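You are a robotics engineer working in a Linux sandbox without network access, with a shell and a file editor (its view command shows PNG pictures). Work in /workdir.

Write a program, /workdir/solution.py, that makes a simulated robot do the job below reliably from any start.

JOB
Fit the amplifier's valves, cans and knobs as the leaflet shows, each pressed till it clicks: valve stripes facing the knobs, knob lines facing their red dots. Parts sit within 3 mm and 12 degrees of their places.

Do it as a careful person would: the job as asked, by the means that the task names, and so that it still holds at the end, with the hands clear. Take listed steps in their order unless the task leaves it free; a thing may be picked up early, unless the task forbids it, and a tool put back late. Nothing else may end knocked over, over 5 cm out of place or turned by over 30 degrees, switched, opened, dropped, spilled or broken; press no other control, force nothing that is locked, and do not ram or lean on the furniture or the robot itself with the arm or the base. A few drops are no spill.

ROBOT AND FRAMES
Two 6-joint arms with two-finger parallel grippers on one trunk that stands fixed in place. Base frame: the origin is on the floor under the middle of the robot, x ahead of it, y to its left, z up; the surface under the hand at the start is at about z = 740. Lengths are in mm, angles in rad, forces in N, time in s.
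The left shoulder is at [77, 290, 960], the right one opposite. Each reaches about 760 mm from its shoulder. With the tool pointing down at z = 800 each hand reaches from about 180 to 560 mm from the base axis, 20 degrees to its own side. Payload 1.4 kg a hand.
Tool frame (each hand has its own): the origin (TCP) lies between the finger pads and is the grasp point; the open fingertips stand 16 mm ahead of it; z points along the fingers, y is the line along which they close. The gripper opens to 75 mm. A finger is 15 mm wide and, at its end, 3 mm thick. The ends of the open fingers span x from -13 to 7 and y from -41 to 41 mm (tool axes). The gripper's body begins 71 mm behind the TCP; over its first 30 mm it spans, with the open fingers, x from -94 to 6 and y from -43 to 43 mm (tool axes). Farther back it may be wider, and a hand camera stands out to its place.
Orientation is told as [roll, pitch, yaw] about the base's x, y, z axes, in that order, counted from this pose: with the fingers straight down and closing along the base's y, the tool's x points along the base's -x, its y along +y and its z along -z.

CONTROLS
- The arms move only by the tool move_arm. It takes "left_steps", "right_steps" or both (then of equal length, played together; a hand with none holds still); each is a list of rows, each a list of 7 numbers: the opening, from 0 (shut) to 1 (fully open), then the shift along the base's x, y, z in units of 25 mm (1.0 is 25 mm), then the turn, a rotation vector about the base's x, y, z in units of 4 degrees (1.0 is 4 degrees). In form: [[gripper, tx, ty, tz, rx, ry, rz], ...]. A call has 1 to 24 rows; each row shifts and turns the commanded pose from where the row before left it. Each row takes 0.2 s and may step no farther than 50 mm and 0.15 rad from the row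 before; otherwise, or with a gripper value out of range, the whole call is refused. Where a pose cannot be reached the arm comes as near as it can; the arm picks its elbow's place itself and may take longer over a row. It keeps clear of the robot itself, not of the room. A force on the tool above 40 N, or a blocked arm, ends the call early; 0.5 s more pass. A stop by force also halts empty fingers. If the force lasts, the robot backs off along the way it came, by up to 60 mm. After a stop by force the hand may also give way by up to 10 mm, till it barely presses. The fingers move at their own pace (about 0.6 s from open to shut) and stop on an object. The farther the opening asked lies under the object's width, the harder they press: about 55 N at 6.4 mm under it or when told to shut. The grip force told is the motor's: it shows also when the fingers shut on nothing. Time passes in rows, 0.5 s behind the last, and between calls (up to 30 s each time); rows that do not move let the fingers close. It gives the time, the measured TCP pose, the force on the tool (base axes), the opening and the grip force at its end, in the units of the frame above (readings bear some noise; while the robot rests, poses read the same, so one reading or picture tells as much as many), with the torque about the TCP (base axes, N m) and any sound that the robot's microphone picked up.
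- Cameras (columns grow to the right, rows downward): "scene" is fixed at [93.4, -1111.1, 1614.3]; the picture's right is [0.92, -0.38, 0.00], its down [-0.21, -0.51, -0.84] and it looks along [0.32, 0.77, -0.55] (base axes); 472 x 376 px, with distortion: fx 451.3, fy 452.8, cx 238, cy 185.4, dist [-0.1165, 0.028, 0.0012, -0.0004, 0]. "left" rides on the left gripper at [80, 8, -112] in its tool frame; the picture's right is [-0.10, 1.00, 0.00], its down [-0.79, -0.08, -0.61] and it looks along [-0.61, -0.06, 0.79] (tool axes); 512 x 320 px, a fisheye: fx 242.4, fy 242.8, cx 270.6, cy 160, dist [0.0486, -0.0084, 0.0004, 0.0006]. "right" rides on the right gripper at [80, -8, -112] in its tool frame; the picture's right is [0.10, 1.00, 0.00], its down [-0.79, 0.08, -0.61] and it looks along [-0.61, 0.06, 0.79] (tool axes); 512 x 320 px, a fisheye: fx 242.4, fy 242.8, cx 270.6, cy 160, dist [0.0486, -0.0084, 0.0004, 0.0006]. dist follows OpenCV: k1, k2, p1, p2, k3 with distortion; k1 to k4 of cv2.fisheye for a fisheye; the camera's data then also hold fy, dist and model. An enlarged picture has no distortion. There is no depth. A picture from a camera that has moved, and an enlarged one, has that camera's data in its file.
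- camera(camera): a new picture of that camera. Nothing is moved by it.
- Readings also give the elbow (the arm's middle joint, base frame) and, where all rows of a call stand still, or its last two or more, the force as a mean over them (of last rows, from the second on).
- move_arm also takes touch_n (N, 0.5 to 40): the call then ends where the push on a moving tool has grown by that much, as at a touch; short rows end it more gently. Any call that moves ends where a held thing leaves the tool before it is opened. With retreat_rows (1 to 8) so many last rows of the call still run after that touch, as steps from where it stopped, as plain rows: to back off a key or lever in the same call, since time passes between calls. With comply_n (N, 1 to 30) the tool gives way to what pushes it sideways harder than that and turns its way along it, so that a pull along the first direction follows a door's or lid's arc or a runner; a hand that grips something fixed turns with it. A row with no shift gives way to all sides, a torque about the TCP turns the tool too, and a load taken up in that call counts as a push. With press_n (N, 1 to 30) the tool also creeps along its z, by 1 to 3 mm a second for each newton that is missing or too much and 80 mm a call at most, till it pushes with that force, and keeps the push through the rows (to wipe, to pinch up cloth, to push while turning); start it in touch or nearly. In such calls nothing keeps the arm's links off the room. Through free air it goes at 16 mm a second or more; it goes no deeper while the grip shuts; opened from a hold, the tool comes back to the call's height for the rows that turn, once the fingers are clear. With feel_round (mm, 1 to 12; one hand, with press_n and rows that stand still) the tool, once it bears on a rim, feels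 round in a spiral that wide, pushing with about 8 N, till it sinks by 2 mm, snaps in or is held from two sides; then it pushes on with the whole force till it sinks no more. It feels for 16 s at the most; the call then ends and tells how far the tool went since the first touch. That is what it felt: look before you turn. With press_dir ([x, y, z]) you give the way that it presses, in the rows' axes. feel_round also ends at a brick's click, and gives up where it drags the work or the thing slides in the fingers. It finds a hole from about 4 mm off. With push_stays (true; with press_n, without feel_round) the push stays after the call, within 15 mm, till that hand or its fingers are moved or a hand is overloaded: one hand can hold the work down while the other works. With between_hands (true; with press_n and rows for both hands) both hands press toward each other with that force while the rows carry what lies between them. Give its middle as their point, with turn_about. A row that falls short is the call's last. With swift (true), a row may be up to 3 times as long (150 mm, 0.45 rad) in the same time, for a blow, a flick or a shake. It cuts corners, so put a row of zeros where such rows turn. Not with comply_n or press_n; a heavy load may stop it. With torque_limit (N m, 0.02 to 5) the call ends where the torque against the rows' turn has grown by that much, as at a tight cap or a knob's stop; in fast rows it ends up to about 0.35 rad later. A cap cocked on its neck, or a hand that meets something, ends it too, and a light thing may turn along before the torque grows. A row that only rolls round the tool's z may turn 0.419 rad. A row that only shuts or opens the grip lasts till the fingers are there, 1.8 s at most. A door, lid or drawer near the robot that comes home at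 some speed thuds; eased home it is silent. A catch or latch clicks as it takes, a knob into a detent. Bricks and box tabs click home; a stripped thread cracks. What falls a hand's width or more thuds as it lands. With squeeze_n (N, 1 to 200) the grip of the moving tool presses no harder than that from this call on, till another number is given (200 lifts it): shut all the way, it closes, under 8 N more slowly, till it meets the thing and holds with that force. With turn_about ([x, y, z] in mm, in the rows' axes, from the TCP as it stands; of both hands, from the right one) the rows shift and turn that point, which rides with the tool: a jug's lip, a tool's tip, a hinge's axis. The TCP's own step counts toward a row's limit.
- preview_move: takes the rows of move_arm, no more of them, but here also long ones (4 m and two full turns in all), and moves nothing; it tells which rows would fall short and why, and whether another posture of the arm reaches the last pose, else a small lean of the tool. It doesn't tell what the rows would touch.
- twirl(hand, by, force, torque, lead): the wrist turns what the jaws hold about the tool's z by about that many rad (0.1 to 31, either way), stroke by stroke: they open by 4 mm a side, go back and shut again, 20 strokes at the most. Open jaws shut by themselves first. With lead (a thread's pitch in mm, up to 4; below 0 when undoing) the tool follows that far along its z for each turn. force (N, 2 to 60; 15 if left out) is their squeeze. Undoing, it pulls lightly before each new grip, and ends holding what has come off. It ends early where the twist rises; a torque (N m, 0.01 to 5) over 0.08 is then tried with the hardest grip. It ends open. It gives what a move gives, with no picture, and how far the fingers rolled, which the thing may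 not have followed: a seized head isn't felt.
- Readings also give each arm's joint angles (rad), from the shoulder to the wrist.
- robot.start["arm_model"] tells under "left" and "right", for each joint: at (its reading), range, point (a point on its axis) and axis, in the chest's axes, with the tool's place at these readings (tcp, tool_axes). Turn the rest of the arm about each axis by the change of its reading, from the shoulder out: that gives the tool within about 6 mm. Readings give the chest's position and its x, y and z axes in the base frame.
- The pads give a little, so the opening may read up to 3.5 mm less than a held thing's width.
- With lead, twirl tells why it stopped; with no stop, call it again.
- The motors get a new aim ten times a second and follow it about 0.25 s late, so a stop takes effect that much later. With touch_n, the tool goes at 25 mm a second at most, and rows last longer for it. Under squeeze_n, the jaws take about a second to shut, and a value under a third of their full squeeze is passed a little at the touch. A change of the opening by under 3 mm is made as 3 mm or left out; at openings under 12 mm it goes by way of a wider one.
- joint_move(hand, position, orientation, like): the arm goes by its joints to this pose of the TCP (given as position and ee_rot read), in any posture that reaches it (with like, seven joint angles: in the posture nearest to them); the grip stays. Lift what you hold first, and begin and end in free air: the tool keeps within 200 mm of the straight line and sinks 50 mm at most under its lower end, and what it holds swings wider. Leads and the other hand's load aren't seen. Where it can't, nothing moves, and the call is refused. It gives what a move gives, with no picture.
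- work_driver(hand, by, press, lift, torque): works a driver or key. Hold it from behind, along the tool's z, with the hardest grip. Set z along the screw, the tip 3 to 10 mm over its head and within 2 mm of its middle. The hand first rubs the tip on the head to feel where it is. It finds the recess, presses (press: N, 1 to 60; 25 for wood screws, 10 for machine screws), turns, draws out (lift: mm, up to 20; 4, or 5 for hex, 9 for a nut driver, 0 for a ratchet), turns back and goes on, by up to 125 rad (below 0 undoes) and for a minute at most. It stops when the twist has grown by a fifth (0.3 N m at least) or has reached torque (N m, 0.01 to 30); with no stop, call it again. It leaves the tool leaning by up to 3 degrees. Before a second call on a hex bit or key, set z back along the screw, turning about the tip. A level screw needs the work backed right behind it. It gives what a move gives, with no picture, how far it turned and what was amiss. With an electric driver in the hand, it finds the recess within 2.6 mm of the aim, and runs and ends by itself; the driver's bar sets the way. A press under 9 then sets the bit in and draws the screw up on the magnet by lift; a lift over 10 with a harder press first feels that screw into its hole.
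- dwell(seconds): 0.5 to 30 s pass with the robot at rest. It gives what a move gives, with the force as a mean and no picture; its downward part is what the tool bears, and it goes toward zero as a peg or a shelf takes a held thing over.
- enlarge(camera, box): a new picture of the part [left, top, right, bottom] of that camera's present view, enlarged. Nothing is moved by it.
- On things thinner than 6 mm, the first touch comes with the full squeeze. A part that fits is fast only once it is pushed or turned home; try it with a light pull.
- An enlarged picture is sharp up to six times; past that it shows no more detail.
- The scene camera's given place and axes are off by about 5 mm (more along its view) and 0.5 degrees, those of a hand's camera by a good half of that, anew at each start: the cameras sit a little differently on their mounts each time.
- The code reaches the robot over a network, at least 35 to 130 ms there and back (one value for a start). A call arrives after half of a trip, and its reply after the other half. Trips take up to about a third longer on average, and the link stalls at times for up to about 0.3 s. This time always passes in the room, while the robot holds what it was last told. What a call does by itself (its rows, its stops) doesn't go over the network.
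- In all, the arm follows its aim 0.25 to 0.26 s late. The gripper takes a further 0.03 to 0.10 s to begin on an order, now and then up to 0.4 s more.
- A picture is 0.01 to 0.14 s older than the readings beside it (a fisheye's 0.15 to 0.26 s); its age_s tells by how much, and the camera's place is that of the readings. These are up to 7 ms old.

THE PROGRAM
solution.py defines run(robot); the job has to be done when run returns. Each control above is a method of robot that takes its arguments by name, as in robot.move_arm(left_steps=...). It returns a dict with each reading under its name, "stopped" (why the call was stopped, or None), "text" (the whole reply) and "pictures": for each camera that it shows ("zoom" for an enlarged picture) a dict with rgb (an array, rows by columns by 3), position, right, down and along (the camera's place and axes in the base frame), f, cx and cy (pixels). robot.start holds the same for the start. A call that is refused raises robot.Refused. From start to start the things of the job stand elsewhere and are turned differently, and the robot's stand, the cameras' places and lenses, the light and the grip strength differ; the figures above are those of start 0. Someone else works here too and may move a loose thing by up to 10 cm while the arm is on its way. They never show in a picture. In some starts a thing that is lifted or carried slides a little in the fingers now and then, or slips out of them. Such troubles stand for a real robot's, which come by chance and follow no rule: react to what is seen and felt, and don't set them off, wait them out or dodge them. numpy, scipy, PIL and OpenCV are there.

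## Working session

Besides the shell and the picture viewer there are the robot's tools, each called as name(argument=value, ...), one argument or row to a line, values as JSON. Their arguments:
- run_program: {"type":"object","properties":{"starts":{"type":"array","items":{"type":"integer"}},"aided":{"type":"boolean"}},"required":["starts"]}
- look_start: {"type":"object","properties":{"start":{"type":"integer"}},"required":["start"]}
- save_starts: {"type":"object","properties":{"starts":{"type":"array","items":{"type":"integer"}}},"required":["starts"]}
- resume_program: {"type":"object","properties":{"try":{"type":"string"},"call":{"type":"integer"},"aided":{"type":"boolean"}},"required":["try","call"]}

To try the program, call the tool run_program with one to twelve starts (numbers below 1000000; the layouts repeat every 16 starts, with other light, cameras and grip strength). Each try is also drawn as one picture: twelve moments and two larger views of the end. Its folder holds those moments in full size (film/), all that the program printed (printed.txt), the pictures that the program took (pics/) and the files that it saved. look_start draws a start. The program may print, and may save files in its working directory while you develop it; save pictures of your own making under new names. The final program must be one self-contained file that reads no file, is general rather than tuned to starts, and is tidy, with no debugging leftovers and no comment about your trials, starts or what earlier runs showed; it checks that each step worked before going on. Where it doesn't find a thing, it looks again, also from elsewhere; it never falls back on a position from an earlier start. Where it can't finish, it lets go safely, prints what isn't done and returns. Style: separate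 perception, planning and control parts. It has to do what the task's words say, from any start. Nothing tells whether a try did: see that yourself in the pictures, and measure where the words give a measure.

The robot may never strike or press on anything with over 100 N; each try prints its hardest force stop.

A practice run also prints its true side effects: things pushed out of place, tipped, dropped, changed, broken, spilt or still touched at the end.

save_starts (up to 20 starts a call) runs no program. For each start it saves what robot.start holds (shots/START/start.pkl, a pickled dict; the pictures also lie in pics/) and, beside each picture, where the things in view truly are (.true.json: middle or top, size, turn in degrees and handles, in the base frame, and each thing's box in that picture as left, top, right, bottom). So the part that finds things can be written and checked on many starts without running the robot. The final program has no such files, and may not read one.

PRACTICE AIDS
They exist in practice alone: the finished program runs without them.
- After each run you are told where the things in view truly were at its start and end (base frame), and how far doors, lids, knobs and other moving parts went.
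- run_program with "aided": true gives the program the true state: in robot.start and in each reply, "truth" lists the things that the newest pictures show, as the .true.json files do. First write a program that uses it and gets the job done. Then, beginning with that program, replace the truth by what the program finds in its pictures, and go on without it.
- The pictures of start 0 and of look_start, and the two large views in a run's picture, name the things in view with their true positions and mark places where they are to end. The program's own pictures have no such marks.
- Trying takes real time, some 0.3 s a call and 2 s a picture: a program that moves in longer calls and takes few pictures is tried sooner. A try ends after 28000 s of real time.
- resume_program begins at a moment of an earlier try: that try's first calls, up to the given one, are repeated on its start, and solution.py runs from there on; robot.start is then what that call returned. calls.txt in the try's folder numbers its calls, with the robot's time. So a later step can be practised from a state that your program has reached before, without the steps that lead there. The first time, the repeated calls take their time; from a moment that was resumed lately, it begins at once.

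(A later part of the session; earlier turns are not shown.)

```bash
cd /workdir; cat dev/edges.py dev/t58.py dev/t55.py; cat dev/lg.sh
```

```text
def e_rims(kind):
    if kind.is_valve: return ((15,kind.pieces[0][-1,1],1),(15,0,-1))
    if kind is CAN: return ((20,69,1),(8.5,69,1),(22,0,-1))
    r=kind.width/2; return ((r-.5,17.7,1),(r,0,-1),(4.5,0,-1))
def e_blur(v,sigma):
    key=round(2*np.log2(sigma/.8)); b=getattr(v,'blurs',{})
    if key not in b: v.blurs=b={key:cv2.GaussianBlur(np.log(v.rgb+np.float32(12)),(0,0),.8*2**(key/2))}
    return b[key]
def contour(kind,T,view,spacing=2.0):
    eye=apply(inverse(T),view.camera[:3,3]); lines=[hull_points(view,T,lathe(p),spacing) for p in kind.pieces]; trust=[np.ones(len(p)) for p,_ in lines]
    if kind.is_valve:
        base=kind.pieces[0][-1,1]; facing=lines[0][0][:,:2]@unit(eye[:2])
        trust[0][(lines[0][0][:,2]>base-.5)&(facing<0)]=.3; trust[0][(lines[0][0][:,2]<.5)&(facing>0)&(eye[2]<0)]=0; trust[1]=.6*(lines[1][0][:,2]>base+5)
    for radius,height,side in e_rims(kind):
        if (eye[2]-height)*side>.12*np.hypot(*eye[:2]):
            lines.append(hull_points(view,T,lathe([(radius,height)]),spacing)); near=lines[-1][0][:,:2]@unit(eye[:2])>.3*radius; trust.append(.7*(near|(radius<kind.width/2-4)))
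    trust=np.concatenate(trust)
    return *(np.vstack(c)[trust>0] for c in zip(*lines)),trust[trust>0]
def edge_offsets(view,pixels,normals,scale,reach):
    step=max(reach*scale/4,.6); across=np.arange(-11,12)*step; beside=np.arange(-2,3)*scale*.45
    grid=pixels[:,None,None]+normals[:,None,None]*across[:,None,None]+(normals[:,::-1]*[-1,1])[:,None,None]*beside[:,None]
    profile=sample(e_blur(view,max(.8,.6*step)),grid).mean(2); slope=np.linalg.norm(profile[:,2:]-profile[:,:-2],axis=-1)
    before,at,after=slope[:,:-2],slope[:,1:-1],slope[:,2:]; peak=(at>=before)&(at>after); offset=(across[2:-2]+step*parabola_peak(before,at,after)*peak)/scale
    weight=peak*at**2/(at**2+.15**2)*np.exp(-.5*(offset/reach)**2); total=weight.sum(1)
    return (weight*offset).sum(1)/(total+1e-9),total/(total+.15),weight.max(1)
def fit_part(kind,T,views,solids,prior,reaches=(2,1.4,1,.7,.5,.4,.4),shifts=None,frames=None):
    """edge fit; each view may shift by its slack (mm). frames[v] maps T into view v's world. returns T, share, shifts, per-view share"""
    steps=np.array([1e-2]*3+[1e-4]*3); shifts=np.zeros((len(views),2)) if shifts is None else shifts.copy(); frames=[np.eye(4)]*len(views) if frames is None else frames
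    for stage,reach in enumerate(reaches):
        if stage in (0,len(reaches)-3):
            lines=[]
            for k,view in enumerate(views):
                W=frames[k]@T; points,normals,trust=contour(kind,W,view)
                if len(points):
                    seen=in_sight(view,apply(W,points),solids[k] if isinstance(solids,dict) else solids)
                    if seen.any(): lines.append((k,points[seen],normals[seen],trust[seen],trust[seen].sum()/trust.sum()))
        near=np.array([T]+[nudged(T,s) for s in np.diag(steps)]); misses=np.array([prior(m) for m in near]); J=(misses[1:]-misses[0]).T/steps
        slack=np.repeat([v.slack for v in views],2)**-2.; H=np.diag(np.r_[[1e-3]*3+[1,1,1e6],slack]); H[:6,:6]+=J.T@J; b=np.r_[-J.T@misses[0],-slack*shifts.ravel()]; found=count=0; per=np.zeros((len(views),2))
        for k,points,normals,trust,share in lines:
            view=views[k]; pixels=view.project(apply(frames[k]@near,points)); scale=view.scale(apply(frames[k]@T,kind.middle))
            offset,sure,match=edge_offsets(view,pixels[0]+shifts[k]*scale,normals,scale,reach)
            J=np.zeros((len(points),len(b))); J[:,:5]=(np.sum((pixels[1:]-pixels[0])*normals,-1).T/steps/scale)[:,:5]; J[:,6+2*k:8+2*k]=normals
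            w=sure*trust/(4*reach**2); H,b=H+J.T@(J*w[:,None]),b+J.T@(w*offset); found+=match@trust; count+=trust.sum(); per[k]=match@trust/trust.sum(),share
        x=np.linalg.solve(H,b); T=nudged(T,x[:6]); shifts=shifts+x[6:].reshape(-1,2)
    return T,found/max(count,20),shifts,per
from t56 import *
import lib
exec(open('edges.py').read())
for c in C:
    for v in c['views']: v.rgb=np.ascontiguousarray(cv2.imdecode(v.jpg,1)[...,::-1])
def mk2(reaches=(2,1.4,1,.7,.5,.4,.4),lab=dict(ys=.7,ts=.017,k=.25),tp=.025,start='fit'):
    fh=make(**lab)
    def fit_held(kind,T,tool,views,solids,play):
        T1=fh(kind,T,tool,views,solids,play)[0] if start=='fit' else T
        near=near_pose(kind,T,play,tp*play)
        def prior(m): p=inverse(tool)@m; return np.r_[near(m),apply(p,kind.middle)[1]/.7,p[1,2]/.017]
        T2,share,_,_=fit_part(kind,T1,views,solids,prior,reaches)
        for v in views: v.blurs={}
        return T2,share,1
    return fit_held
if __name__=='__main__':
  for kw in eval(sys.argv[1]):
    print(kw); t55.fit_held=mk2(**kw); evaluate(C,'-v' in sys.argv)
"""hover benchmark: python t55.py make RUNGLOB | python t55.py"""
from rv import *
def cases(pat):
    out=[]
    for p in sorted(glob.glob(f'/workdir/runs/{pat}/data.pkl')):
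        D=pickle.load(open(p,'rb')); V=D['views']; cal=Calibration(); cal.terms,cal.places=D['cal']; n={}
        for i,d in enumerate(V):
            if d['tag'].endswith('align') and d['hand']==d['held'][0] and 'oracle' in d:
                key=(d['held'][1],len(d['fitted'])); n[key]=n.get(key,0)+1
                if n[key]>3: continue
                vs=[mk(d)]
                if i+1<len(V) and V[i+1]['tag'].endswith('align') and V[i+1]['hand']!=d['hand']:
                    vs.append(mk(V[i+1])); a=next(e for e in V[i::-1] if e['tag'].endswith('approach')); vs[1].anchor=mk(a,False); vs[1].anchor.slack=.2 if a['dots']>=12 else .5
                for v in vs: v.slack=.2 if v.dots>=12 else .5
                S=Scene.__new__(Scene); S.calibration=cal
                if len(vs)>1: S.fix_like(vs[1],vs[1].anchor); vs[1].anchor=None
                for v in vs: v.slack=v.slack if v.dots else 1.5; v.jpg=v.d['jpg']; v.sc=v.d['scale']; v.rgb=None; v.d=None
                sol=amplifier_solids(d['amp'])+[s for k,pl in d['fitted'] for s in part_solids(KN[k],seat(KN[k],pl,d['amp']))]
                out.append(dict(src=(p.split('/')[-2][-2:],i),kind=d['held'][1],tool=d['held'][3],T=d['held'][3]@inverse(d['held'][2]),views=vs,sol=sol,oracle=d['oracle'],first=n[key]==1))
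    return out
def evaluate(C,verbose=False):
    E={}
    for c in C:
        kind=KN[c['kind']]; T,score,sight=fit_held(kind,c['T'],c['tool'],c['views'],c['sol'],3 if c['first'] else 1.5); d=(T-c['oracle'])[:3]; f=d@(0,0,-7*kind.is_valve,1)
        E.setdefault(c['kind'][:4],[]).append((np.hypot(*f[:2]),abs(f[2]),np.linalg.norm(d[:,2])/DEG,score))
        if verbose and np.hypot(*f[:2])>1.6: print(c['src'],c['kind'],f.round(1),(d[:,2]/DEG).round(1),round(score,2),[v.dots for v in c['views']])
    for k,e in E.items(): e=np.array(e); print(f"  {k} n{len(e)} xy {np.percentile(e[:,0],[50,75,90]).round(2)} z {np.percentile(e[:,1],[50,90]).round(1)} tilt {np.percentile(e[:,2],[50,90]).round(1)} score {np.percentile(e[:,3],[5,50]).round(2)}")
if __name__=='__main__':
    if len(sys.argv)>2: pickle.dump(cases(sys.argv[2]),open('/tmp/hover.pkl','wb'))
    C=pickle.load(open('/tmp/hover.pkl','rb')); evaluate(C,'-v' in sys.argv)
    y=np.array([(inverse(c['tool'])@c['oracle']@pose(p=KN[c['kind']].middle))[1,2:] for c in C]); print('in pads: tilt sd',y[:,0].std()/DEG,'y sd',y[:,1].std())
#!/bin/bash
cut -c1-${W:-170} /workdir/runs/$1/out.txt | grep -v "^ *File\|^  *\^\|^    [a-z]" | grep -v ">> [a-z_]* stops so far: [0-9]*$" | grep -v "pick_up $\|recover $" | sed 's/  */ /g'
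```

```bash
cd /workdir; cat dev/hook.py; cat dev/rv.py dev/rv2.py; cat dev/t56.py
```

```text
import pickle, time, traceback, os
cv2.setNumThreads(1)
np.set_printoptions(precision=1,suppress=True,linewidth=200)
ZC={'rect':35,'powe':36,'driv':23,'scre':34.5,'volu':9,'tone':9}
class Cap(BaseException): pass
class G: cap=2000; f=None; views=[]; truth=None; amp=None; fitter=None; depth=0; calls=0; t0=0
def P(*a): print(f"{G.fitter.arms.reply['time'] if G.fitter else 0:6.0f} #{G.calls:<4d}"+' '*G.depth,*a,file=G.f,flush=True)
def note(tr):
    if tr:
        G.truth=tr
        for t in tr:
            if t['name']=='valve amplifier': G.amp=pose(turn(2,t['yaw']*DEG),(*t['centre'][:2],795))
def terr(part,frame=None):
    if not G.truth or G.amp is None or not G.fitter.calibration.places: return ''
    W=G.fitter.calibration.amplifier@inverse(G.amp); c=apply(part.pose,(0,0,ZC[part.kind.name[:4]])); ts=[t for t in G.truth if t['name']==part.kind.name]
    if not ts: return 'unseen'
    t=min(ts,key=lambda t:np.linalg.norm(apply(W,np.array(t['centre'],float))-c)); tilt=np.degrees(np.arccos(np.clip(part.pose[2,2],-1,1))); s=f"err{c-apply(W,np.array(t['centre'],float))} tilt {tilt:.0f}/{t['tilt']:.0f}"
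    if t['tilt']<12 and part.kind.facing: s+=f" roll {wrapped(np.arctan2(part.pose[1,0],part.pose[0,0])-np.arctan2(W[1,0],W[0,0])-part.kind.facing-t['yaw']*DEG)/DEG:.0f}"
    return s
class Bot:
    def __init__(s,r): s.r=r; s.start=r.start; s.Refused=r.Refused; note(r.start.get('truth'))
    def __getattr__(s,n):
        def call(**k):
            if G.fitter and G.fitter.arms.reply['time']>G.cap: raise Cap()
            try: r=getattr(s.r,n)(**k)
            except s.Refused as e: P('REFUSED',n,e); raise
            G.calls+=1
            if n=='enlarge': G.truth=None; note(r.get('truth'))
            else:
                ex=[l for l in r['text'].split('\n') if not l.startswith(('left_','right_','chest','time','stops so far'))and 'joints allow' not in l and l.strip()]
                if ex: P('>>',n,' | '.join(ex)[:300])
            return r
        return call
def spy(cls,name,before=None,after=None):
    old=getattr(cls,name)
    def new(s,*a,**k):
        if before: P(name,before(s,*a,**k))
        G.depth+=1
        try: r=old(s,*a,**k)
        except Trouble as e: G.depth-=1; P(name,'TROUBLE',e); raise
        G.depth-=1
        if after:
            x=after(s,r,*a,**k)
            if x is not None: P(name+':',x)
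        return r
    setattr(cls,name,new)
def fspy(name,after):
    old=globals()[name]
    def new(*a,**k):
        r=old(*a,**k); x=after(r,*a,**k)
        if x is not None: P(name+':',x)
        return r
    globals()[name]=new
def saveview(s,v,hand,target,radius,search=False):
    o=OTHER[hand]; fr=traceback.extract_stack(); tag='/'.join(f.name for f in fr if f.name in ('find_amplifier','scan','examine','sight_in','inspect','hand_over','fit','align','approach','review'))
    G.views.append(dict(jpg=cv2.imencode('.jpg',v.rgb[...,::-1],[cv2.IMWRITE_JPEG_QUALITY,95,cv2.IMWRITE_JPEG_SAMPLING_FACTOR,cv2.IMWRITE_JPEG_SAMPLING_FACTOR_444])[1],tag=tag,f=v.f,centre=v.centre,hand=hand,q=v.q,lag=v.lag,width=v.width,other=(s.arms.joints(o),s.arms.width(o)),truth=G.truth,
      camera=v.camera,on_plate=v.dots>0,dots=v.dots,balls=v.balls,scale=v.scale(target),amp=s.calibration.amplifier if s.calibration.places else None,call=G.calls,held=s.holder and (s.holder,s.part.kind.name,s.grasp.copy(),s.arms.tool(s.holder),id(s.part),s.part.oriented()),fitted=[(k.name,p) for k,p in s.scene.fitted],loose=[(p.kind.name,p.pose.copy(),p.oriented()) for p in s.scene.loose],boards=list(s.scene.boards),leaflet=s.scene.leaflet)); v.index=len(G.views)-1
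def dump(): pickle.dump(dict(views=G.views,cal=(G.fitter.calibration.terms,G.fitter.calibration.places),amp=G.amp),open('data.pkl','wb'))
D6=np.array([1,1,1,57.3,57.3,57.3])
spy(Rig,'look',None,saveview)
_look=Arms.look
def look(s,*a): G.lastcall=G.calls; return _look(s,*a)
Arms.look=look
spy(Rig,'survey',lambda s:'',lambda s,r:f"views {len(G.views)} boards {[b[:2,3] for b in s.scene.boards]} leaf {None if s.scene.leaflet is None else (s.scene.leaflet[:2,3],round(np.arctan2(s.scene.leaflet[1,0],s.scene.leaflet[0,0])/DEG))} "+' '.join(f"{p.kind.name[:2]}{p.middle.round().astype(int)}" for p in s.scene.loose))
spy(Fitter,'examine',lambda s,p,h:f"{p.kind.name} {h} {p.middle}",lambda s,r,p,h:f"v{[v.index for v in r]} {p.middle} {terr(p)} oriented {p.oriented()} n={len(s.scene.loose)}")
fspy('plan_pick',lambda r,room,part,*a:None if r.hand is None or G.depth<2 else f"{r.hand} cost {r.cost:.1f} open {r.opening} way {len(r.way)} z {r.way[-1][:3,2]*10}")
spy(Fitter,'sight_in',None,lambda s,r,h,p,v,way:f"v{len(G.views)-1} shift {r[0,:3,3]-way[0,:3,3]} {terr(p)}")
spy(Fitter,'grip',None,lambda s,r,h,*a:f"width {s.arms.width(h)} miss {s.arms.miss(h,s.shunned[-1])}")
fspy('fit_held',lambda r,kind,T,tool,views,sol,play:f"v{[(v.index,v.hand[0]+str(v.dots)) for v in views]} play {play} d{difference(T@pose(p=kind.middle),r[0]@pose(p=kind.middle))[:5]*D6[:5]} score {r[1]:.2f} sight {r[2]:.2f} {terr(Part(kind,r[0]))}")
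spy(Fitter,'inspect',None,lambda s,r:f"oriented {s.part.oriented(16)} {s.part.odds[np.arange(-16,17)].sum():.2f}")
fspy('plan_meeting',lambda r,*a:f"{r.cost:.1f}")
spy(Fitter,'hand_over',lambda s,m:s.holder,lambda s,r,m:f"width {s.arms.width(s.holder)}")
spy(Fitter,'fit',lambda s,place,home:f"{s.part.kind.name} {s.holder} z {(home@s.grasp)[:3,2]*10} cost {fit_costs(s.rooms_alone()[s.holder],s.part.kind,home,s.grasp[None])[0]:.1f}",lambda s,r,*a:dump())
_slide=Arms.slide
def slide(s,hand,T,*a):
    _slide(s,hand,T,*a); F=G.fitter; fr=traceback.extract_stack()[-2]
    if fr.name=='let_in':
        tip=apply(inverse(F.grasp),-F.part.kind.rim/2*UP); G.steps.append(f"({(T@inverse(F.grasp))[2,3]-795:.0f}: z{F.height():.1f} {-s.miss(hand,T,tip)[:2]})")
Arms.slide=slide; G.steps=[]
def steps(): s=' '.join(G.steps); G.steps=[]; return s
spy(Fitter,'let_in',None,lambda s,r,home:f"{r} {steps()}")
spy(Arms,'push',None,lambda s,r,h,f:f"{f:.0f}N z {G.fitter.height():.1f}")
spy(Rig,'review',lambda s:''); spy(Fitter,'approach',None,lambda s,r,home:f'anchor {r and (r.index,r.dots)}'); spy(Fitter,'pick_up',lambda *a:''); spy(Fitter,'put_down',lambda *a:''); spy(Fitter,'recover',lambda *a:''); spy(Fitter,'choose'); spy(Fitter,'bring_home')
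_init=Fitter.__init__
def init(s,robot): _init(s,robot); G.fitter=s
Fitter.__init__=init
_run=run
def run(robot):
    G.f=open('out.txt','w'); G.t0=time.process_time()
    try: _run(Bot(robot))
    except Cap: print('CAP',len(G.fitter.scene.fitted))
    except Exception: P(traceback.format_exc()); print('CRASH',traceback.format_exc().splitlines()[-1])
    P('cpu',round(time.process_time()-G.t0),'views',len(G.views)); dump()
"""python dev/rv.py RUN "idx" [cols size mode]"""
import os; os.environ['OMP_NUM_THREADS']=os.environ['OPENBLAS_NUM_THREADS']='1'
from lib import *
from t26 import painted
import glob
KN={k.name:k for k in KINDS}; seg=Segmenter(); ZC={'rect':35,'powe':36,'driv':23,'scre':34.5,'volu':9,'tone':9}
def load(run): return pickle.load(open(glob.glob(f'/workdir/runs/{run}/data.pkl')[0],'rb'))
def mk(d,labels=True):
    v=View(dict(rgb=np.ascontiguousarray(cv2.imdecode(d['jpg'],1)[...,::-1]),f=d['f'],cx=d['centre'][0],cy=d['centre'][1]),d['camera']); v.balls=d['balls']; v.hand=d['hand']; v.on_plate=d['on_plate']; v.dots=d.get('dots',12*v.on_plate); v.q,v.lag=d['q'],d['lag']; v.d=d
    if labels: v.labels=seg(v.rgb,d['scale'])
    return v
def wire(v,kind,T,im,col):
    for cloud,label,side in outlines_of(kind):
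        if side==0 or label==TOP:
            P,N=hull_points(v,T,cloud,2.5 if side==0 else 1.5)
            for p in v.project(apply(T,P)): cv2.circle(im,tuple(int(a*16) for a in np.clip(p,-999,999)),16,col,-1,cv2.LINE_AA,4)
if __name__=='__main__':
    D=load(sys.argv[1]); idx=list(eval(sys.argv[2])); mode=sys.argv[5] if len(sys.argv)>5 else 'p'; ims=[]
    for i in idx:
        d=D['views'][i]; v=mk(d); g=(255*(v.rgb/255.)**.7).astype(np.uint8); im=painted(g,v.labels) if 'p' in mode else g
        if 'w' in mode:
            if d['held']: wire(v,KN[d['held'][1]],d['held'][3]@inverse(d['held'][2]),im,(255,255,0))
            for n,T,_ in d['loose']:
                if v.scale(T[:3,3])<6: wire(v,KN[n],T,im,(0,255,0))
        ims.append(im)
    sheet(ims,cols=int(sys.argv[3]) if len(sys.argv)>3 else 4,size=int(sys.argv[4]) if len(sys.argv)>4 else 384,labels=[f"{i} {D['views'][i]['hand'][0]} {D['views'][i]['tag'].split('/')[-1]}" for i in idx])
"""python rv2.py cols size mode RUN:idx,idx ..."""
from rv import *
cols,size,mode=int(sys.argv[1]),int(sys.argv[2]),sys.argv[3]; ims=[]; labs=[]
for a in sys.argv[4:]:
    run,idx=a.split(':'); D=load(run if '_' in run else '*_start'+run) if '_' in run else load(os.environ.get('R','030')+'_start'+run)
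    for i in eval('['+idx+']'):
        d=D['views'][i]; v=mk(d); g=(255*(v.rgb/255.)**.7).astype(np.uint8)
        for m in mode.split('+'):
            im=painted(g,v.labels) if 'p' in m else g.copy()
            if 'w' in m:
                if d['held']: wire(v,KN[d['held'][1]],d['held'][3]@inverse(d['held'][2]),im,(255,255,0))
                for n,T,_ in d['loose']:
                    if v.scale(T[:3,3])<6: wire(v,KN[n],T,im,(0,255,0))
            ims.append(im); labs.append(f"{run[-2:]}:{i} {d['hand'][0]} {d['tag'].split('/')[-1]}")
sheet(ims,cols=cols,size=size,labels=labs)
import t55
from t55 import *
import lib
C=pickle.load(open('/tmp/hover.pkl','rb'))
def make(sw=.7,zo=.03,gl=1.,ys=1.5,ts=.04,k=1.,tp=.025,lo=0):
    def fit_outlines(outlines, T, views, solids, prior, reaches=(9, 6, 4, 3, 2, 2, 1.5, 1.5), spacing=2.0):
        steps = np.array([1e-2] * 3 + [1e-4] * 3)
        warps, across = np.zeros((len(views), 4)), np.linspace(-1, 1, 13)
        stiffness = np.ravel([(view.slack, view.slack, sw, zo) for view in views]) ** -2.0
        for stage, reach in enumerate(reaches):
            if stage % 2 == 0:
                lines = visible_outlines(outlines, T, views, solids, spacing)
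            near = np.array([T] + [nudged(T, step) for step in np.diag(steps)])
            misses = np.array([prior(moved) for moved in near])
            J = (misses[1:] - misses[0]).T / steps
            H = np.diag(np.concatenate([[1e-3] * 3 + [1] * 3, stiffness]))
            H[:6, :6] += J.T @ J
            b = np.concatenate([-J.T @ misses[0], -stiffness * warps.ravel()])
            on_edge = [np.zeros(5)]
            for v, label, points, normals in lines:
                view, world = views[v], apply(near, points)
                scale, pixels = view.scale(world[0]), view.project(world)
                J = np.zeros((len(points), len(b)))
                J[:, :6] = np.sum((pixels[1:] - pixels[0]) * normals, -1).T / steps / scale[:, None]
                warp = np.column_stack([normals, np.ones(len(points)), np.sum((pixels[0]-view.project(T[:3,3]))*normals,-1)/scale])
                J[:, 6 + 4 * v:10 + 4 * v] = warp
                chance = view.chance(label, pixels[0][:, None] + (normals * scale[:, None])[:, None] * ((warp@warps[v])[:,None] + reach * across)[...,None])
                offset = (chance[:, 1:] + chance[:, :-1]).mean(1) * reach - reach
                on_edge.append(chance[:, :2].mean(1) * (1 - chance[:, -2:].mean(1)))
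                weight = k*on_edge[-1]**(1+lo) / (1 + (2 * offset / reach)**2) / (reach**2 / 9 + (1.2 / scale)**2)
                weight *= .5 if label in (TOP, BOTTOM) else gl if label==GLASS else 1
                H, b = H + J.T @ (J * weight[:, None]), b + J.T @ (weight * offset)
            x = np.linalg.solve(H, b)
            T, warps = nudged(T, x[:6]), warps + x[6:].reshape(-1, 4)
        return T, np.concatenate(on_edge).mean()
    def fit_held(kind,T,tool,views,solids,play):
        near = near_pose(kind, T, play, tp * play)
        def prior(moved):
            part = inverse(tool) @ moved
            return np.concatenate([near(moved), [apply(part, kind.middle)[1] / ys, part[1, 2] / ts]])
        T,share=fit_outlines(outlines_of(kind), T, views, solids, prior, (4, 3, 2, 1.5, 1.5, 1.5)); return T,share,1
    return fit_held
if __name__=='__main__':
  for kw in eval(sys.argv[1]):
    print(kw); t55.fit_held=make(**kw); evaluate(C,'-v' in sys.argv)
```

```bash
cd /workdir; W=150 dev/lg.sh 030_start70 | grep -v "vs edges\|fit_held" | sed -n '1,400p' | grep -n "" | tail -75 | cut -c1-150
```

```text
132: 1167 #618 inspect: oriented True 1.00
133: 1167 #618 fit driver valve right z [ 4.8 -1.5 -8.7] cost 1.0
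134: 1178 #624 approach: anchor (179, 24)
135: 1197 #637 push: 6N z 14.9
136: 1199 #638 let_in: False (18: z16.7 [ 1.1 -1.2]) (16: z15.6 [-0.5 -2.2]) (16: z16.5 [ 1.3 -1.6]) (7: z14.3 [6.7 1.1]) (23: z21.0 [ 0.3 -0.9])
137: 1210 #646 let_in: True (18: z17.8 [ 0.3 -1.1]) (16: z15.7 [ 0.9 -0.5]) (16: z14.4 [ 0. -1.7]) (7: z7.1 [0.2 0.7]) (0: z1.6 [ 0.7 -0.8])
138: 1213 #648 >> move_arm heard: snap
139: 1216 #648 push: 25N z 0.1
140: 1220 #650 examine driver valve left [553.6 223.5 788.9]
141: 1234 #658 examine: v[186, 187, 188] [553.5 223.2 788.1] err[2.2 1.7 0.1] tilt 0/0 roll 5 oriented True n=5
142: 1240 #661 sight_in: v189 shift [-0.7 0.2 0.1] err[1.5 1.9 0.3] tilt 0/0 roll 5
143: 1250 #667 grip: width 26.9 miss [-0.2 1.2 0.4]
144: 1253 #669 inspect: oriented True 1.00
145: 1253 #669 fit driver valve left z [ 6.9 -0.3 -7.3] cost 1.5
146: 1268 #677 approach: anchor (192, 18)
147: 1284 #689 let_in: True (18: z16.0 [0.5 0. ]) (7: z7.5 [0.9 0.4]) (0: z1.4 [ 1. -0.2])
148: 1284 #690 >> move_arm heard: snap
149: 1287 #690 push: 25N z 0.1
150: 1290 #692 examine screening can right [ 469.6 -341.2 779.8]
151: 1310 #699 examine: v[197, 198, 199] [ 469.5 -340.8 780.1] err[-2.2 0.7 0.1] tilt 91/90 oriented True n=5
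152: 1320 #703 sight_in TROUBLE a screening can has moved
153: 1320 #703 pick_up TROUBLE a screening can has moved
154: 1321 #704 examine screening can right [ 469.5 -340.8 780.1]
155: 1337 #711 examine: v[201, 202, 203] [ 470.1 -341. 779.7] err[-1.6 0.5 -0.3] tilt 91/90 oriented True n=5
156: 1345 #714 sight_in TROUBLE a screening can has moved
157: 1345 #714 pick_up TROUBLE a screening can has moved
158: 1346 #715 examine screening can right [ 470.1 -341. 779.7]
159: 1366 #723 examine: v[205, 206, 207] [ 469.7 -341.9 779.4] err[-2. -0.4 -0.6] tilt 90/90 oriented True n=5
160: 1374 #726 sight_in TROUBLE a screening can has moved
161: 1374 #726 pick_up TROUBLE a screening can has moved
162: 1375 #727 examine screening can right [ 469.7 -341.9 779.4]
163: 1396 #735 examine: v[209, 210, 211] [ 470.2 -340.8 780.5] err[-1.4 0.7 0.5] tilt 90/90 oriented True n=5
164: 1408 #740 sight_in TROUBLE a screening can has moved
165: 1408 #740 pick_up TROUBLE a screening can has moved
166: 1409 #741 examine screening can right [ 470.2 -340.8 780.5]
167: 1430 #749 examine: v[213, 214, 215] [ 469.7 -341. 780.4] err[-1.9 0.5 0.4] tilt 90/90 oriented True n=5
168: 1438 #753 sight_in TROUBLE a screening can has moved
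169: 1438 #753 pick_up TROUBLE a screening can has moved
170: 1440 #754 examine screening can right [ 469.7 -341. 780.4]
171: 1455 #760 examine: v[217, 218, 219] [ 471.5 -340.3 778.4] err[-0.2 1.2 -1.6] tilt 89/90 oriented True n=5
172: 1463 #763 sight_in TROUBLE a screening can has moved
173: 1463 #763 pick_up TROUBLE a screening can has moved
174: 1464 #764 examine screening can right [ 471.5 -340.3 778.4]
175: 1482 #771 examine: v[221, 222, 223] [ 469.2 -340.7 781.3] err[-2.4 0.8 1.3] tilt 90/90 oriented True n=5
176: 1493 #775 sight_in TROUBLE a screening can has moved
177: 1493 #775 pick_up TROUBLE a screening can has moved
178: 1495 #776 examine screening can right [ 469.2 -340.7 781.3]
179: 1512 #783 examine: v[225, 226, 227] [ 470. -340.8 779.4] err[-1.6 0.7 -0.6] tilt 90/90 oriented True n=5
180: 1521 #786 sight_in TROUBLE a screening can has moved
181: 1521 #786 pick_up TROUBLE a screening can has moved
182: 1522 #787 examine screening can right [ 470. -340.8 779.4]
183: 1542 #795 examine: v[229, 230, 231] [ 469.4 -340.5 780. ] err[-2.2 1. -0. ] tilt 91/90 oriented True n=5
184: 1551 #798 sight_in TROUBLE a screening can has moved
185: 1551 #798 pick_up TROUBLE a screening can has moved
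186: 1552 #799 examine screening can right [ 469.4 -340.5 780. ]
187: 1569 #806 examine: v[233, 234, 235] [ 470.6 -340.6 778.8] err[-1. 0.9 -1.2] tilt 90/90 oriented True n=5
188: 1576 #809 sight_in TROUBLE a screening can has moved
189: 1576 #809 pick_up TROUBLE a screening can has moved
190: 1578 #810 examine screening can right [ 470.6 -340.6 778.8]
191: 1593 #816 examine: v[237, 238, 239] [ 469.8 -341.5 779.9] err[-1.9 0. -0.1] tilt 91/90 oriented True n=5
192: 1604 #820 sight_in TROUBLE a screening can has moved
193: 1604 #820 pick_up TROUBLE a screening can has moved
194: 1605 #821 examine screening can right [ 469.8 -341.5 779.9]
195: 1626 #829 examine: v[241, 242, 243] [ 470.2 -341. 780.1] err[-1.4 0.5 0.1] tilt 90/90 oriented True n=5
196: 1634 #833 sight_in TROUBLE a screening can has moved
197: 1634 #833 pick_up TROUBLE a screening can has moved
198: 1636 #834 examine screening can right [ 470.2 -341. 780.1]
199: 1655 #841 examine: v[245, 246, 247] [ 470.2 -341.2 779.9] err[-1.4 0.3 -0.1] tilt 90/90 oriented True n=5
200: 1665 #845 sight_in TROUBLE a screening can has moved
201: 1665 #845 pick_up TROUBLE a screening can has moved
202: 1666 #846 examine screening can right [ 470.2 -341.2 779.9]
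203: 1686 #854 examine: v[249, 250, 251] [ 469. -340.8 781.1] err[-2.6 0.7 1.1] tilt 90/90 oriented True n=5
204: 1696 #858 sight_in TROUBLE a screening can has moved
205: 1696 #858 pick_up TROUBLE a screening can has moved
206: 1705 #861 cpu 282 views 253
```

```bash
cd /workdir/dev; python rv2.py 4 360 n+pw 70:197,198,199,200,204,208
```

```text
(no output)
```

View /workdir/view/a.png

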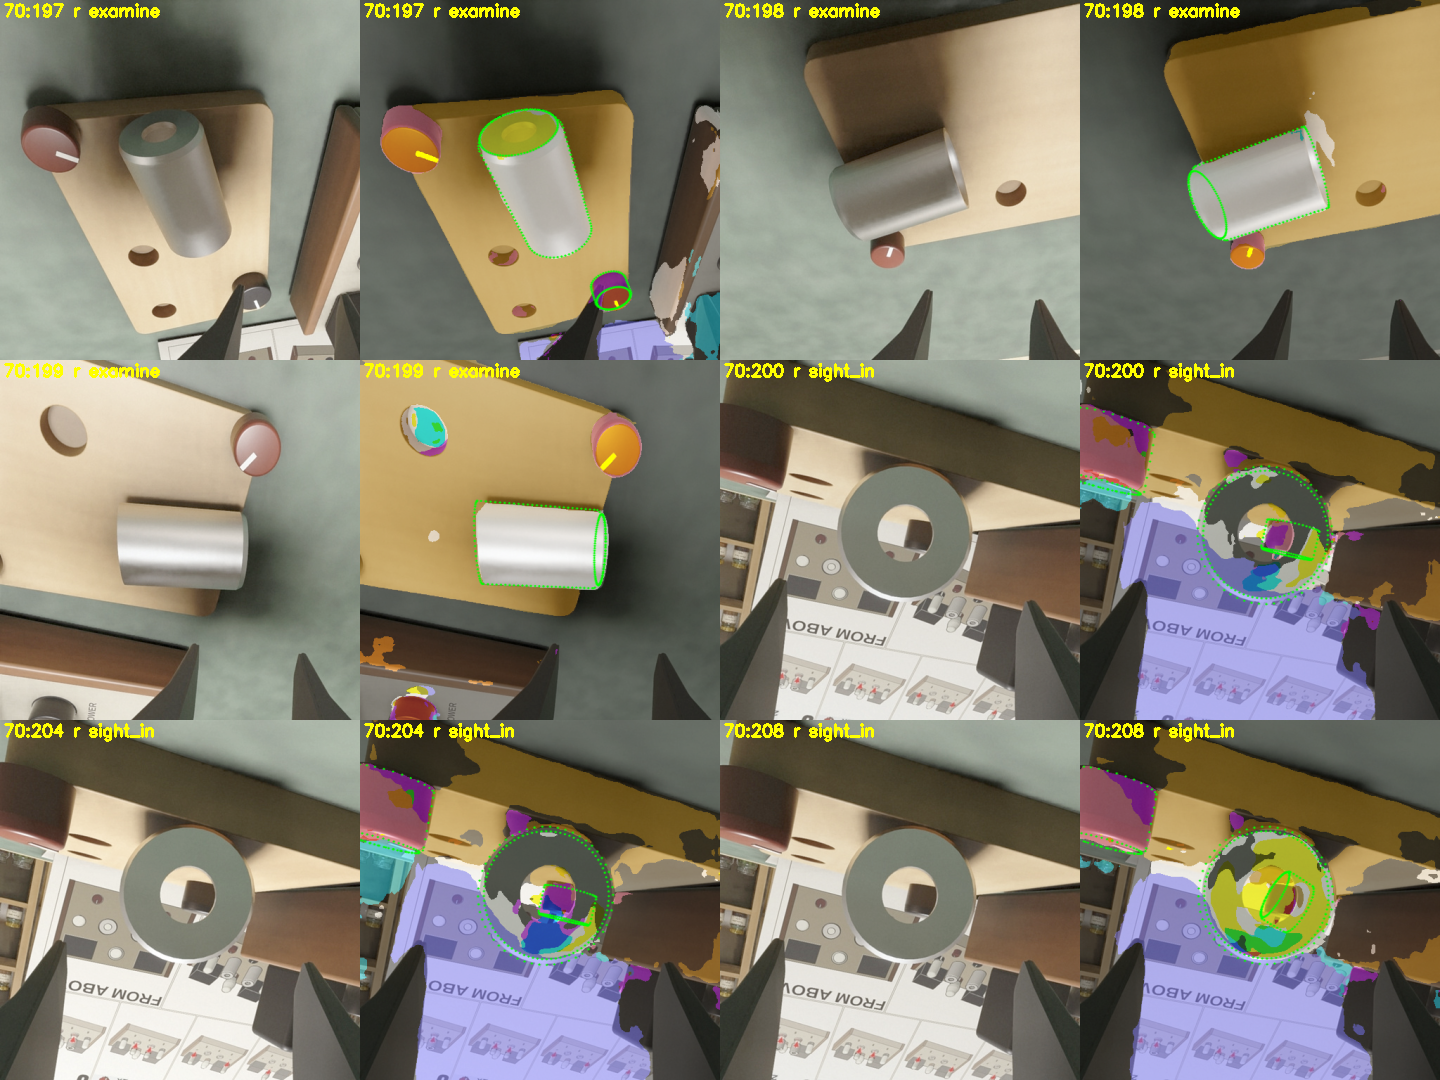

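```bash
cd /workdir; for s in 65 67 68 71; do echo == $s; W=165 dev/lg.sh 030_start$s | grep -v "vs edges" | sed -n '3,26p' ; done
```

```text
== 65
 151 #66 mark was off 10 tone knob
 151 #66 leaf err [ 1.3 9.2 -0.1] boards [6.8, 1.3]
 151 #66 MISSED power valve [ 643.1 -305.6 755. ]
 151 #66 MISSED driver valve [531.2 302.6 788. ]
 208 #79 mark was off -10 tone knob
 208 #79 mark was off 10 tone knob
 208 #79 mark was off -8 volume knob
 208 #79 leaf err [ 1.3 9. -0.1] boards [6.6, 1.2]
 208 #79 MISSED power valve [ 643.1 -305.6 755. ]
 208 #79 MISSED driver valve [531.2 302.6 788. ]
 208 #79 survey: views 32 boards [array([537.6, 267.2]), array([ 529.5, -232.2])] leaf (array([826.8, 61.1]), -88) to[453 236 768] to[ 459 -266 768] sc[537 23
 208 #79 examine rectifier valve left [658.7 214.9 756.2]
 238 #87 examine: v[32, 33, 34] [652.5 216.2 757.1] err[ 1.5 -1.4 -2.6] tilt 85/84 oriented False n=8
 248 #91 sight_in: v35 shift [0.2 2.5 0.7] err[ 1.7 1.1 -1.9] tilt 85/84
 274 #107 grip: width 29.4 miss [-5. -2.5 -4.7]
 277 #109 fit_held: v[(36, 'l0')] play 1 d[ 1.3 -0.2 0.3 1.3 1.4] score 0.80 sight 1.00 err[ 0.3 -2.7 1.6] tilt 86/90
 277 #110 >> move_arm stopped in row 6 (left hand): the held thing left the tool; the commanded pose is now the measured one
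 282 #112 inspect TROUBLE the left arm: stopped in row 6 (left hand): the held thing left the tool; the commanded pose is now the measured one
 282 #112 bring_home TROUBLE the left arm: stopped in row 6 (left hand): the held thing left the tool; the commanded pose is now the measured one
 284 #114 examine rectifier valve left [601.3 222.9 765. ]
 298 #121 examine TROUBLE a rectifier valve is not where it was
 298 #121 pick_up TROUBLE a rectifier valve is not where it was
 302 #122 examine rectifier valve left [675.5 192.3 760.1]
 319 #130 examine: v[40, 41, 42] [676.4 191.1 757.5] err[ 2.3 -1.6 -2.3] tilt 83/84 oriented True n=9
== 67
 167 #73 leaf err [-1.3 7.6 -0.2] boards [1.4, 3.6]
 167 #73 MISSED tone knob [ 465.4 -226.3 767. ]
 294 #114 mark was off -7 tone knob
 294 #114 leaf err [-1.7 6.5 0.1] boards [0.7, 3.3]
 294 #114 survey: views 44 boards [array([ 559.8, -184.3]), array([524.6, 327.5])] leaf (array([810.5, 55.7]), -94) sc[509 325 780] dr[360 358 756] to[439 275 7
 294 #114 examine rectifier valve left [643.3 295. 759. ]
 323 #120 examine: v[44, 45, 46] [643.8 295.2 758.9] err[-1. 0.5 -0.7] tilt 85/84 oriented False n=10
 330 #124 sight_in: v47 shift [ 0. -0.1 -0.2] err[-1. 0.5 -0.9] tilt 85/84
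 350 #135 grip TROUBLE the left hand has no proper hold of a rectifier valve
 350 #135 pick_up TROUBLE the left hand has no proper hold of a rectifier valve
 357 #139 examine rectifier valve left [661.3 298.8 765. ]
 371 #146 examine: v[48, 49, 50] [699.2 311.2 770.5] err[-10.6 -16.5 7.8] tilt 49/85 oriented True n=10
 383 #150 sight_in: v51 shift [ 1. -0.5 0.2] err[ -9.6 -17. 8. ] tilt 49/85
 394 #156 grip TROUBLE the left hand has no proper hold of a rectifier valve
 394 #156 pick_up TROUBLE the left hand has no proper hold of a rectifier valve
 399 #159 examine rectifier valve left [703.9 311.7 765. ]
 412 #166 examine: v[52, 53, 54] [710. 324.7 760.7] err[ 0.1 -12.2 -2.3] tilt 45/85 oriented True n=10
 420 #169 sight_in: v55 shift [ 2.4 1.8 -0.3] err[ 2.5 -10.5 -2.5] tilt 45/85
 431 #175 grip: width 36.9 miss [-3.3 -3.3 -0.1]
 433 #177 fit_held: v[(56, 'l0')] play 1 d[ 1.2 0.3 -2. -0.2 -0.5] score 0.68 sight 1.00 err[ 4.9 -10.4 -3.4] tilt 45/87
 433 #177 inspect: oriented True 1.00
 433 #177 fit rectifier valve left z [ 5.6 -4.5 -7. ] cost 1.9
 445 #183 approach: anchor (58, 15)
 445 #185 fit_held: v[(59, 'l9'), (60, 'r16')] play 3 d[ 3.7 -3.2 -3.8 -34.1 -42.3] score 0.83 sight 1.87 err[ 0.9 -0.6 0.2] tilt 55/57
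== 68
 138 #63 MISSED power valve [ 594.2 -260.5 801. ]
 138 #63 MISSED volume knob [ 615.6 -149.6 758. ]
 201 #82 leaf err [1.3 6.9 0.4] boards [2.0, 2.3]
 201 #82 MISSED power valve [ 594.2 -260.5 801. ]
 201 #82 MISSED volume knob [ 615.6 -149.6 758. ]
 201 #82 survey: views 33 boards [array([ 526.8, -227.5]), array([532.1, 272. ])] leaf (array([823.5, 113.1]), -92) to[417 239 750] dr[397 341 754] sc[531 237 7
 201 #82 examine rectifier valve left [651.8 289.8 757.3]
 231 #90 examine: v[33, 34, 35] [652.3 291. 758.9] err[-0.3 2.7 0.4] tilt 86/85 oriented False n=8
 244 #94 sight_in: v36 shift [-0.1 0.2 -1.3] err[-0.4 2.9 -0.9] tilt 86/85
 262 #105 pick_up TROUBLE the left hand is held up on its way to a rectifier valve
 268 #108 examine rectifier valve left [652.2 291.2 757.5]
 287 #117 examine TROUBLE a rectifier valve is not where it was
 287 #117 pick_up TROUBLE a rectifier valve is not where it was
 291 #118 examine rectifier valve left [677.5 303.6 760. ]
 304 #125 examine: v[40, 41, 42] [678.1 304.2 759.1] err[ 1. 1.9 -0.7] tilt 84/84 oriented False n=8
 312 #128 sight_in: v43 shift [-0.1 -0.5 -2.6] err[ 0.9 1.4 -3.3] tilt 84/84
 326 #136 grip: width 30.0 miss [-1.4 -0.8 0.7]
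 328 #138 fit_held: v[(44, 'l0')] play 1 d[ 0.5 -1.5 1.8 1.8 2.7] score 0.93 sight 1.00 err[1.7 4.3 0.1] tilt 85/83
 342 #144 fit_held: v[(45, 'l0'), (46, 'r0')] play 2 d[-0.7 -0.5 1.4 0.3 -3.5] score 0.92 sight 2.00 err[-0.9 -0.7 0.2] tilt 148/149
 342 #144 inspect: oriented True 1.00
 342 #144 plan_meeting: 5.0
 342 #144 hand_over left
 357 #152 fit_held: v[(47, 'l36'), (48, 'r0'), (49, 'r0')] play 3 d[-1.5 0.6 0.1 -0.8 -0.2] score 0.90 sight 2.93 err[-0.4 1.9 0.3] tilt 49/50
 370 #159 hand_over: width 37.7
== 71
 141 #64 MISSED driver valve [ 517. -145.3 788. ]
 141 #64 MISSED screening can [545.3 -8.4 761. ]
 141 #64 MISSED volume knob [637.2 -78.6 749. ]
 141 #64 MISSED tone knob [ 403. -163.1 749. ]
 141 #64 FALSE screening can [561.7 -8.8 757.9]
 232 #97 leaf err [ 0.7 8.1 -1. ] boards [1.1, 3.6]
 232 #97 MISSED driver valve [ 517. -145.3 788. ]
 232 #97 MISSED volume knob [637.2 -78.6 749. ]
 232 #97 survey: views 38 boards [array([ 517.7, -112.4]), array([518.6, 354.3])] leaf (array([815.7, 116. ]), -93) to[377 344 749] dr[532 445 785] sc[516 319 7
 232 #97 examine rectifier valve left [645.5 368. 758.3]
 269 #105 examine: v[38, 39, 40] [639.2 369.2 759.4] err[-2.8 2.7 0.7] tilt 84/85 oriented True n=8
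 280 #109 sight_in: v41 shift [-0.6 1.3 -0. ] err[-3.5 4. 0.6] tilt 84/85
 295 #118 grip: width 37.7 miss [-0.9 -2.2 0.2]
 295 #119 >> move_arm stopped in row 8 (left hand): the held thing left the tool; the commanded pose is now the measured one
 299 #121 pick_up TROUBLE the left arm: stopped in row 8 (left hand): the held thing left the tool; the commanded pose is now the measured one
 304 #124 examine rectifier valve left [659.5 370.3 765. ]
 318 #131 examine: v[42, 43, 44] [681.8 373.6 758.9] err[-0.7 8.5 -6.5] tilt 23/84 oriented True n=8
 323 #134 sight_in: v45 shift [ 0.1 2.7 -2.2] err[-0.6 11.2 -8.7] tilt 23/84
 331 #138 grip: width 37.7 miss [-2.5 -3. 1.2]
 333 #140 fit_held: v[(46, 'l0')] play 1 d[ 0.4 1.1 -0.4 0.6 -1.4] score 0.43 sight 1.00 err[ 3.7 9.8 -7.3] tilt 24/84
 333 #140 inspect TROUBLE the rectifier valve does not sit in the left hand as it should
 333 #140 bring_home TROUBLE the rectifier valve does not sit in the left hand as it should
 337 #143 fit_held: v[(47, 'l0')] play 1 d[ 0.1 0.3 0.2 -0.1 -0.5] score 0.36 sight 1.00 err[ 2.9 8.9 -7. ] tilt 22/84
 337 #143 inspect TROUBLE the rectifier valve does not sit in the left hand as it should
```

```bash
cd /workdir/dev; python rv2.py 5 300 w 65:32,33,34,35,36 67:44,45,46,47,48 68:33,34,35,36,37 71:38,39,40,41,42
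```

```text
(no output)
```

View /workdir/view/a.png

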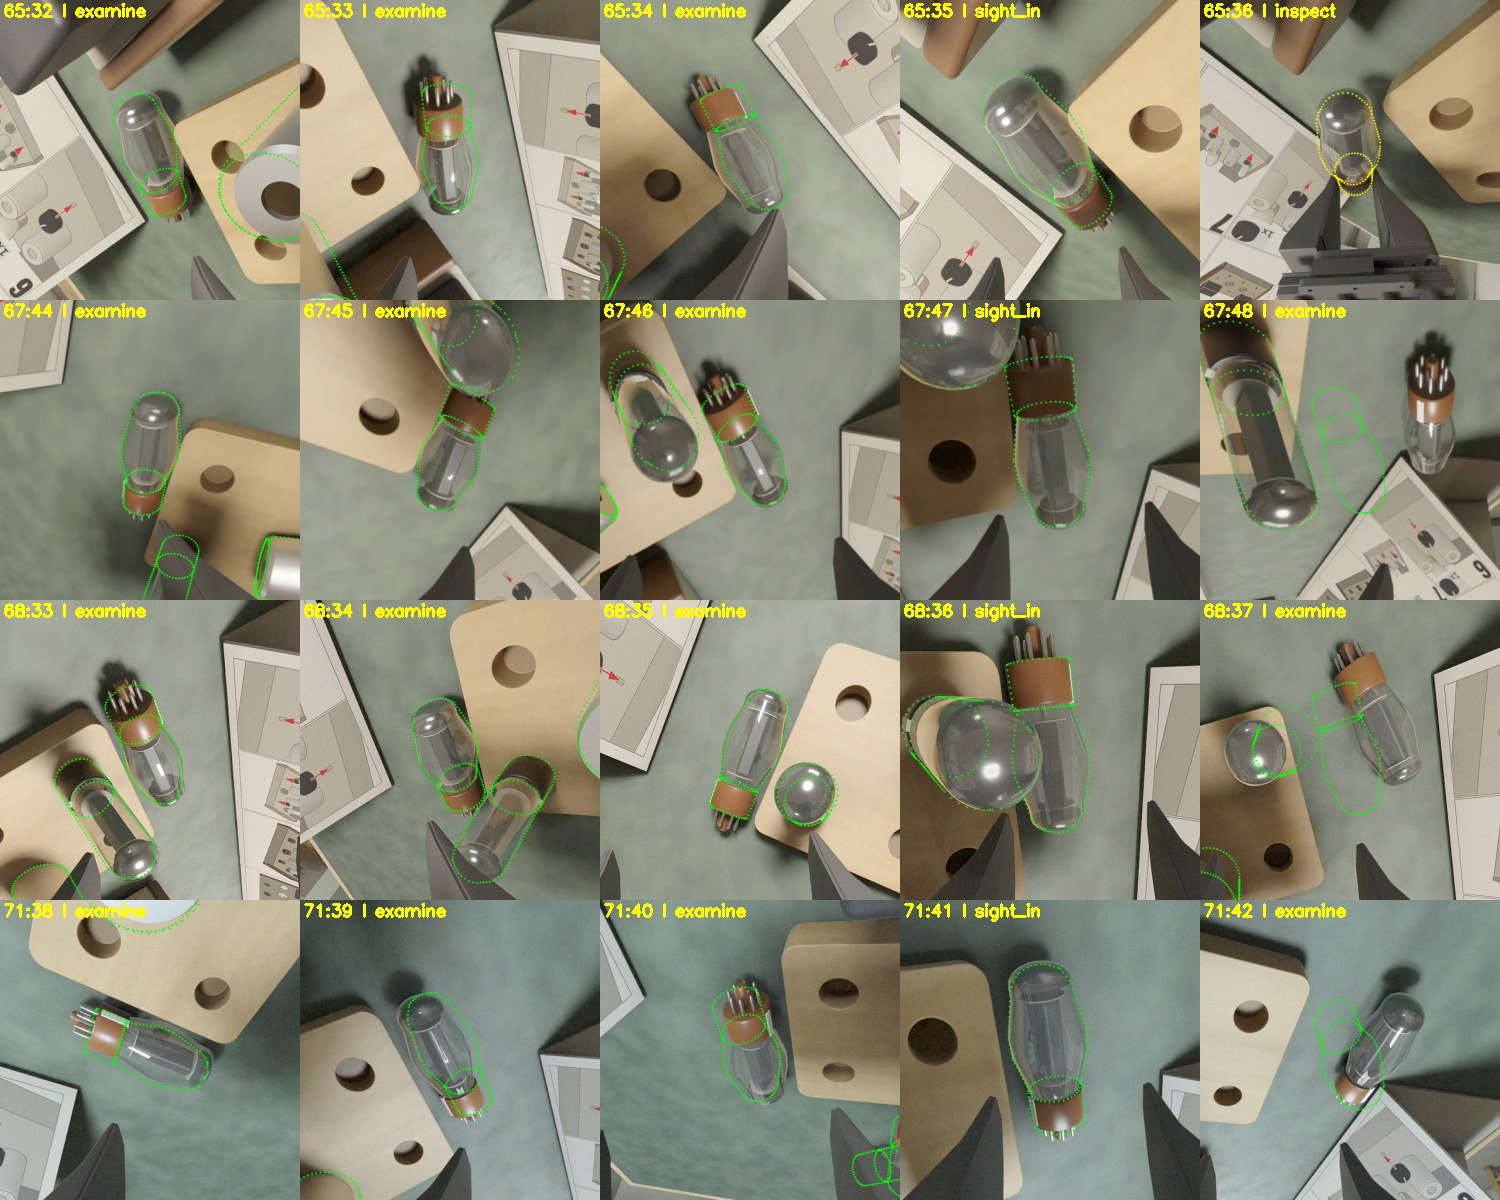

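```bash
cd /workdir/dev; cat t57.py; python t58.py "[dict()]" -v 2>&1 | grep -v "driv\|scre\|knob" | cut -c1-140
```

```text
from t56 import *
AMP={c["src"][0]:c["sol"][0].pose@pose(p=(0,0,27.5)) for c in C}
want=eval(sys.argv[1]); ims=[];labs=[]; fh=make(ys=.7,ts=.017,k=.25)
for c in C:
    if (int(c['src'][0]),c['src'][1]) in want:
        kind=KN[c['kind']]; T=fh(kind,c['T'],c['tool'],c['views'],c['sol'],3 if c['first'] else 1.5)[0]
        for v in c['views']:
            rgb=np.ascontiguousarray(cv2.imdecode(v.jpg,1)[...,::-1]); g=(255*(rgb/255.)**.6).astype(np.uint8)
            for m in (0,1):
                im=painted(g,v.labels) if m else g.copy(); wire(v,kind,T if m else c['oracle'],im,(255,255,0) if m else (255,0,255))
                if not m:
                    for p in v.project(apply(AMP[c['src'][0]],DOTS)): cv2.circle(im,tuple(int(a*16) for a in np.clip(p,-999,999)),12,(0,255,0),-1,cv2.LINE_AA,4)
                ims.append(np.ascontiguousarray(im[66:446,66:446])); labs.append(f"{c['src']} {v.hand[0]} {v.dots}")
sheet(ims,cols=4,size=420,labels=labs)
{}
('64', 35) rectifier valve [-0.  -2.7 -0.7] [0.4 2.4 0.2] 0.38 [6, 21]
('64', 58) power valve [ 1.5  0.8 -0.5] [-0.8  0.2  0. ] 0.46 [27, 38]
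('64', 77) power valve [ 3.  -3.6 -3.4] [-0.2  0.2 -0. ] 0.45 [8, 18]
('64', 79) power valve [ 1.6 -1.6 -2.2] [ 0.8 -1.5 -0. ] 0.44 [9, 18]
('66', 57) power valve [-1.4 -2.4 15. ] [0.7 1.7 0. ] 0.4 [21, 22]
('66', 59) power valve [-1.  -1.4  0.6] [1.  1.8 0. ] 0.58 [21, 24]
('67', 59) rectifier valve [ 37.9 -26.8 -18.1] [-39.2  28.2  25.8] 0.18 [9, 16]
('67', 74) rectifier valve [ 1.6  1.2 -0.6] [-0.9 -0.1 -0. ] 0.5 [5, 16]
('67', 135) power valve [-2.   2.4  0.6] [ 2.8 -3.  -0. ] 0.64 [14, 25]
('67', 137) power valve [-2.7  2.8  0.9] [ 3.4 -3.2 -0. ] 0.61 [13, 25]
('67', 139) power valve [-1.9  2.2  0.2] [ 4.3 -4.3  0. ] 0.57 [11, 25]
('68', 97) power valve [-0.8 -2.5  0.9] [1.5 2.7 0. ] 0.62 [13, 23]
('69', 81) power valve [ 1.8  0.2 -0.2] [-0.3  0.2  0. ] 0.46 [25, 39]
('69', 83) power valve [ 2.1  0.7 -0.4] [0.3 0.1 0. ] 0.47 [22, 39]
('69', 85) power valve [ 3.2  0.7 -0.9] [-0.2  0.3 -0. ] 0.46 [23, 39]
('70', 56) power valve [ 1.7 -1.5 -1.5] [ 0.6 -0.1 -0. ] 0.52 [13, 25]
('70', 58) power valve [ 7.  -5.3 -2.3] [-4.7  4.1  0.2] 0.52 [13, 25]
('70', 60) power valve [ 9.8 -6.4 -2.6] [-7.9  5.4  0.4] 0.54 [11, 25]
('72', 82) power valve [-2.1 -2.5  0.4] [4.6 4.1 0. ] 0.53 [10, 24]
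('72', 84) power valve [ 2.6  2.7 -2.2] [-2.3 -2.5  0.2] 0.5 [9, 24]
('72', 86) power valve [ 2.7  3.5 -3.2] [-1.2 -1.4  0.1] 0.5 [10, 24]
('75', 50) power valve [-2.9 -2.3  0.3] [ 4.6  3.1 -0. ] 0.61 [12, 15]
('75', 63) power valve [-1.7 -2.   1.7] [1.5 1.5 0. ] 0.55 [22, 28]
('75', 65) power valve [-0.9 -1.6  1.3] [-0.1  0.9 -0. ] 0.53 [21, 22]
  rect n26 xy [0.78 1.08 1.69] z [0.2 1. ] tilt [0.8 2.5] score [0.39 0.46]
  powe n53 xy [0.91 2.6  3.71] z [0.5 2.2] tilt [0.8 4.6] score [0.46 0.53]
  volu n10 xy [0.33 0.94 1.13] z [0.4 1.5] tilt [1.1 2. ] score [0.63 0.7 ]
  tone n20 xy [0.41 0.64 0.83] z [0.4 1.6] tilt [1.8 4.2] score [0.6  0.69]
```

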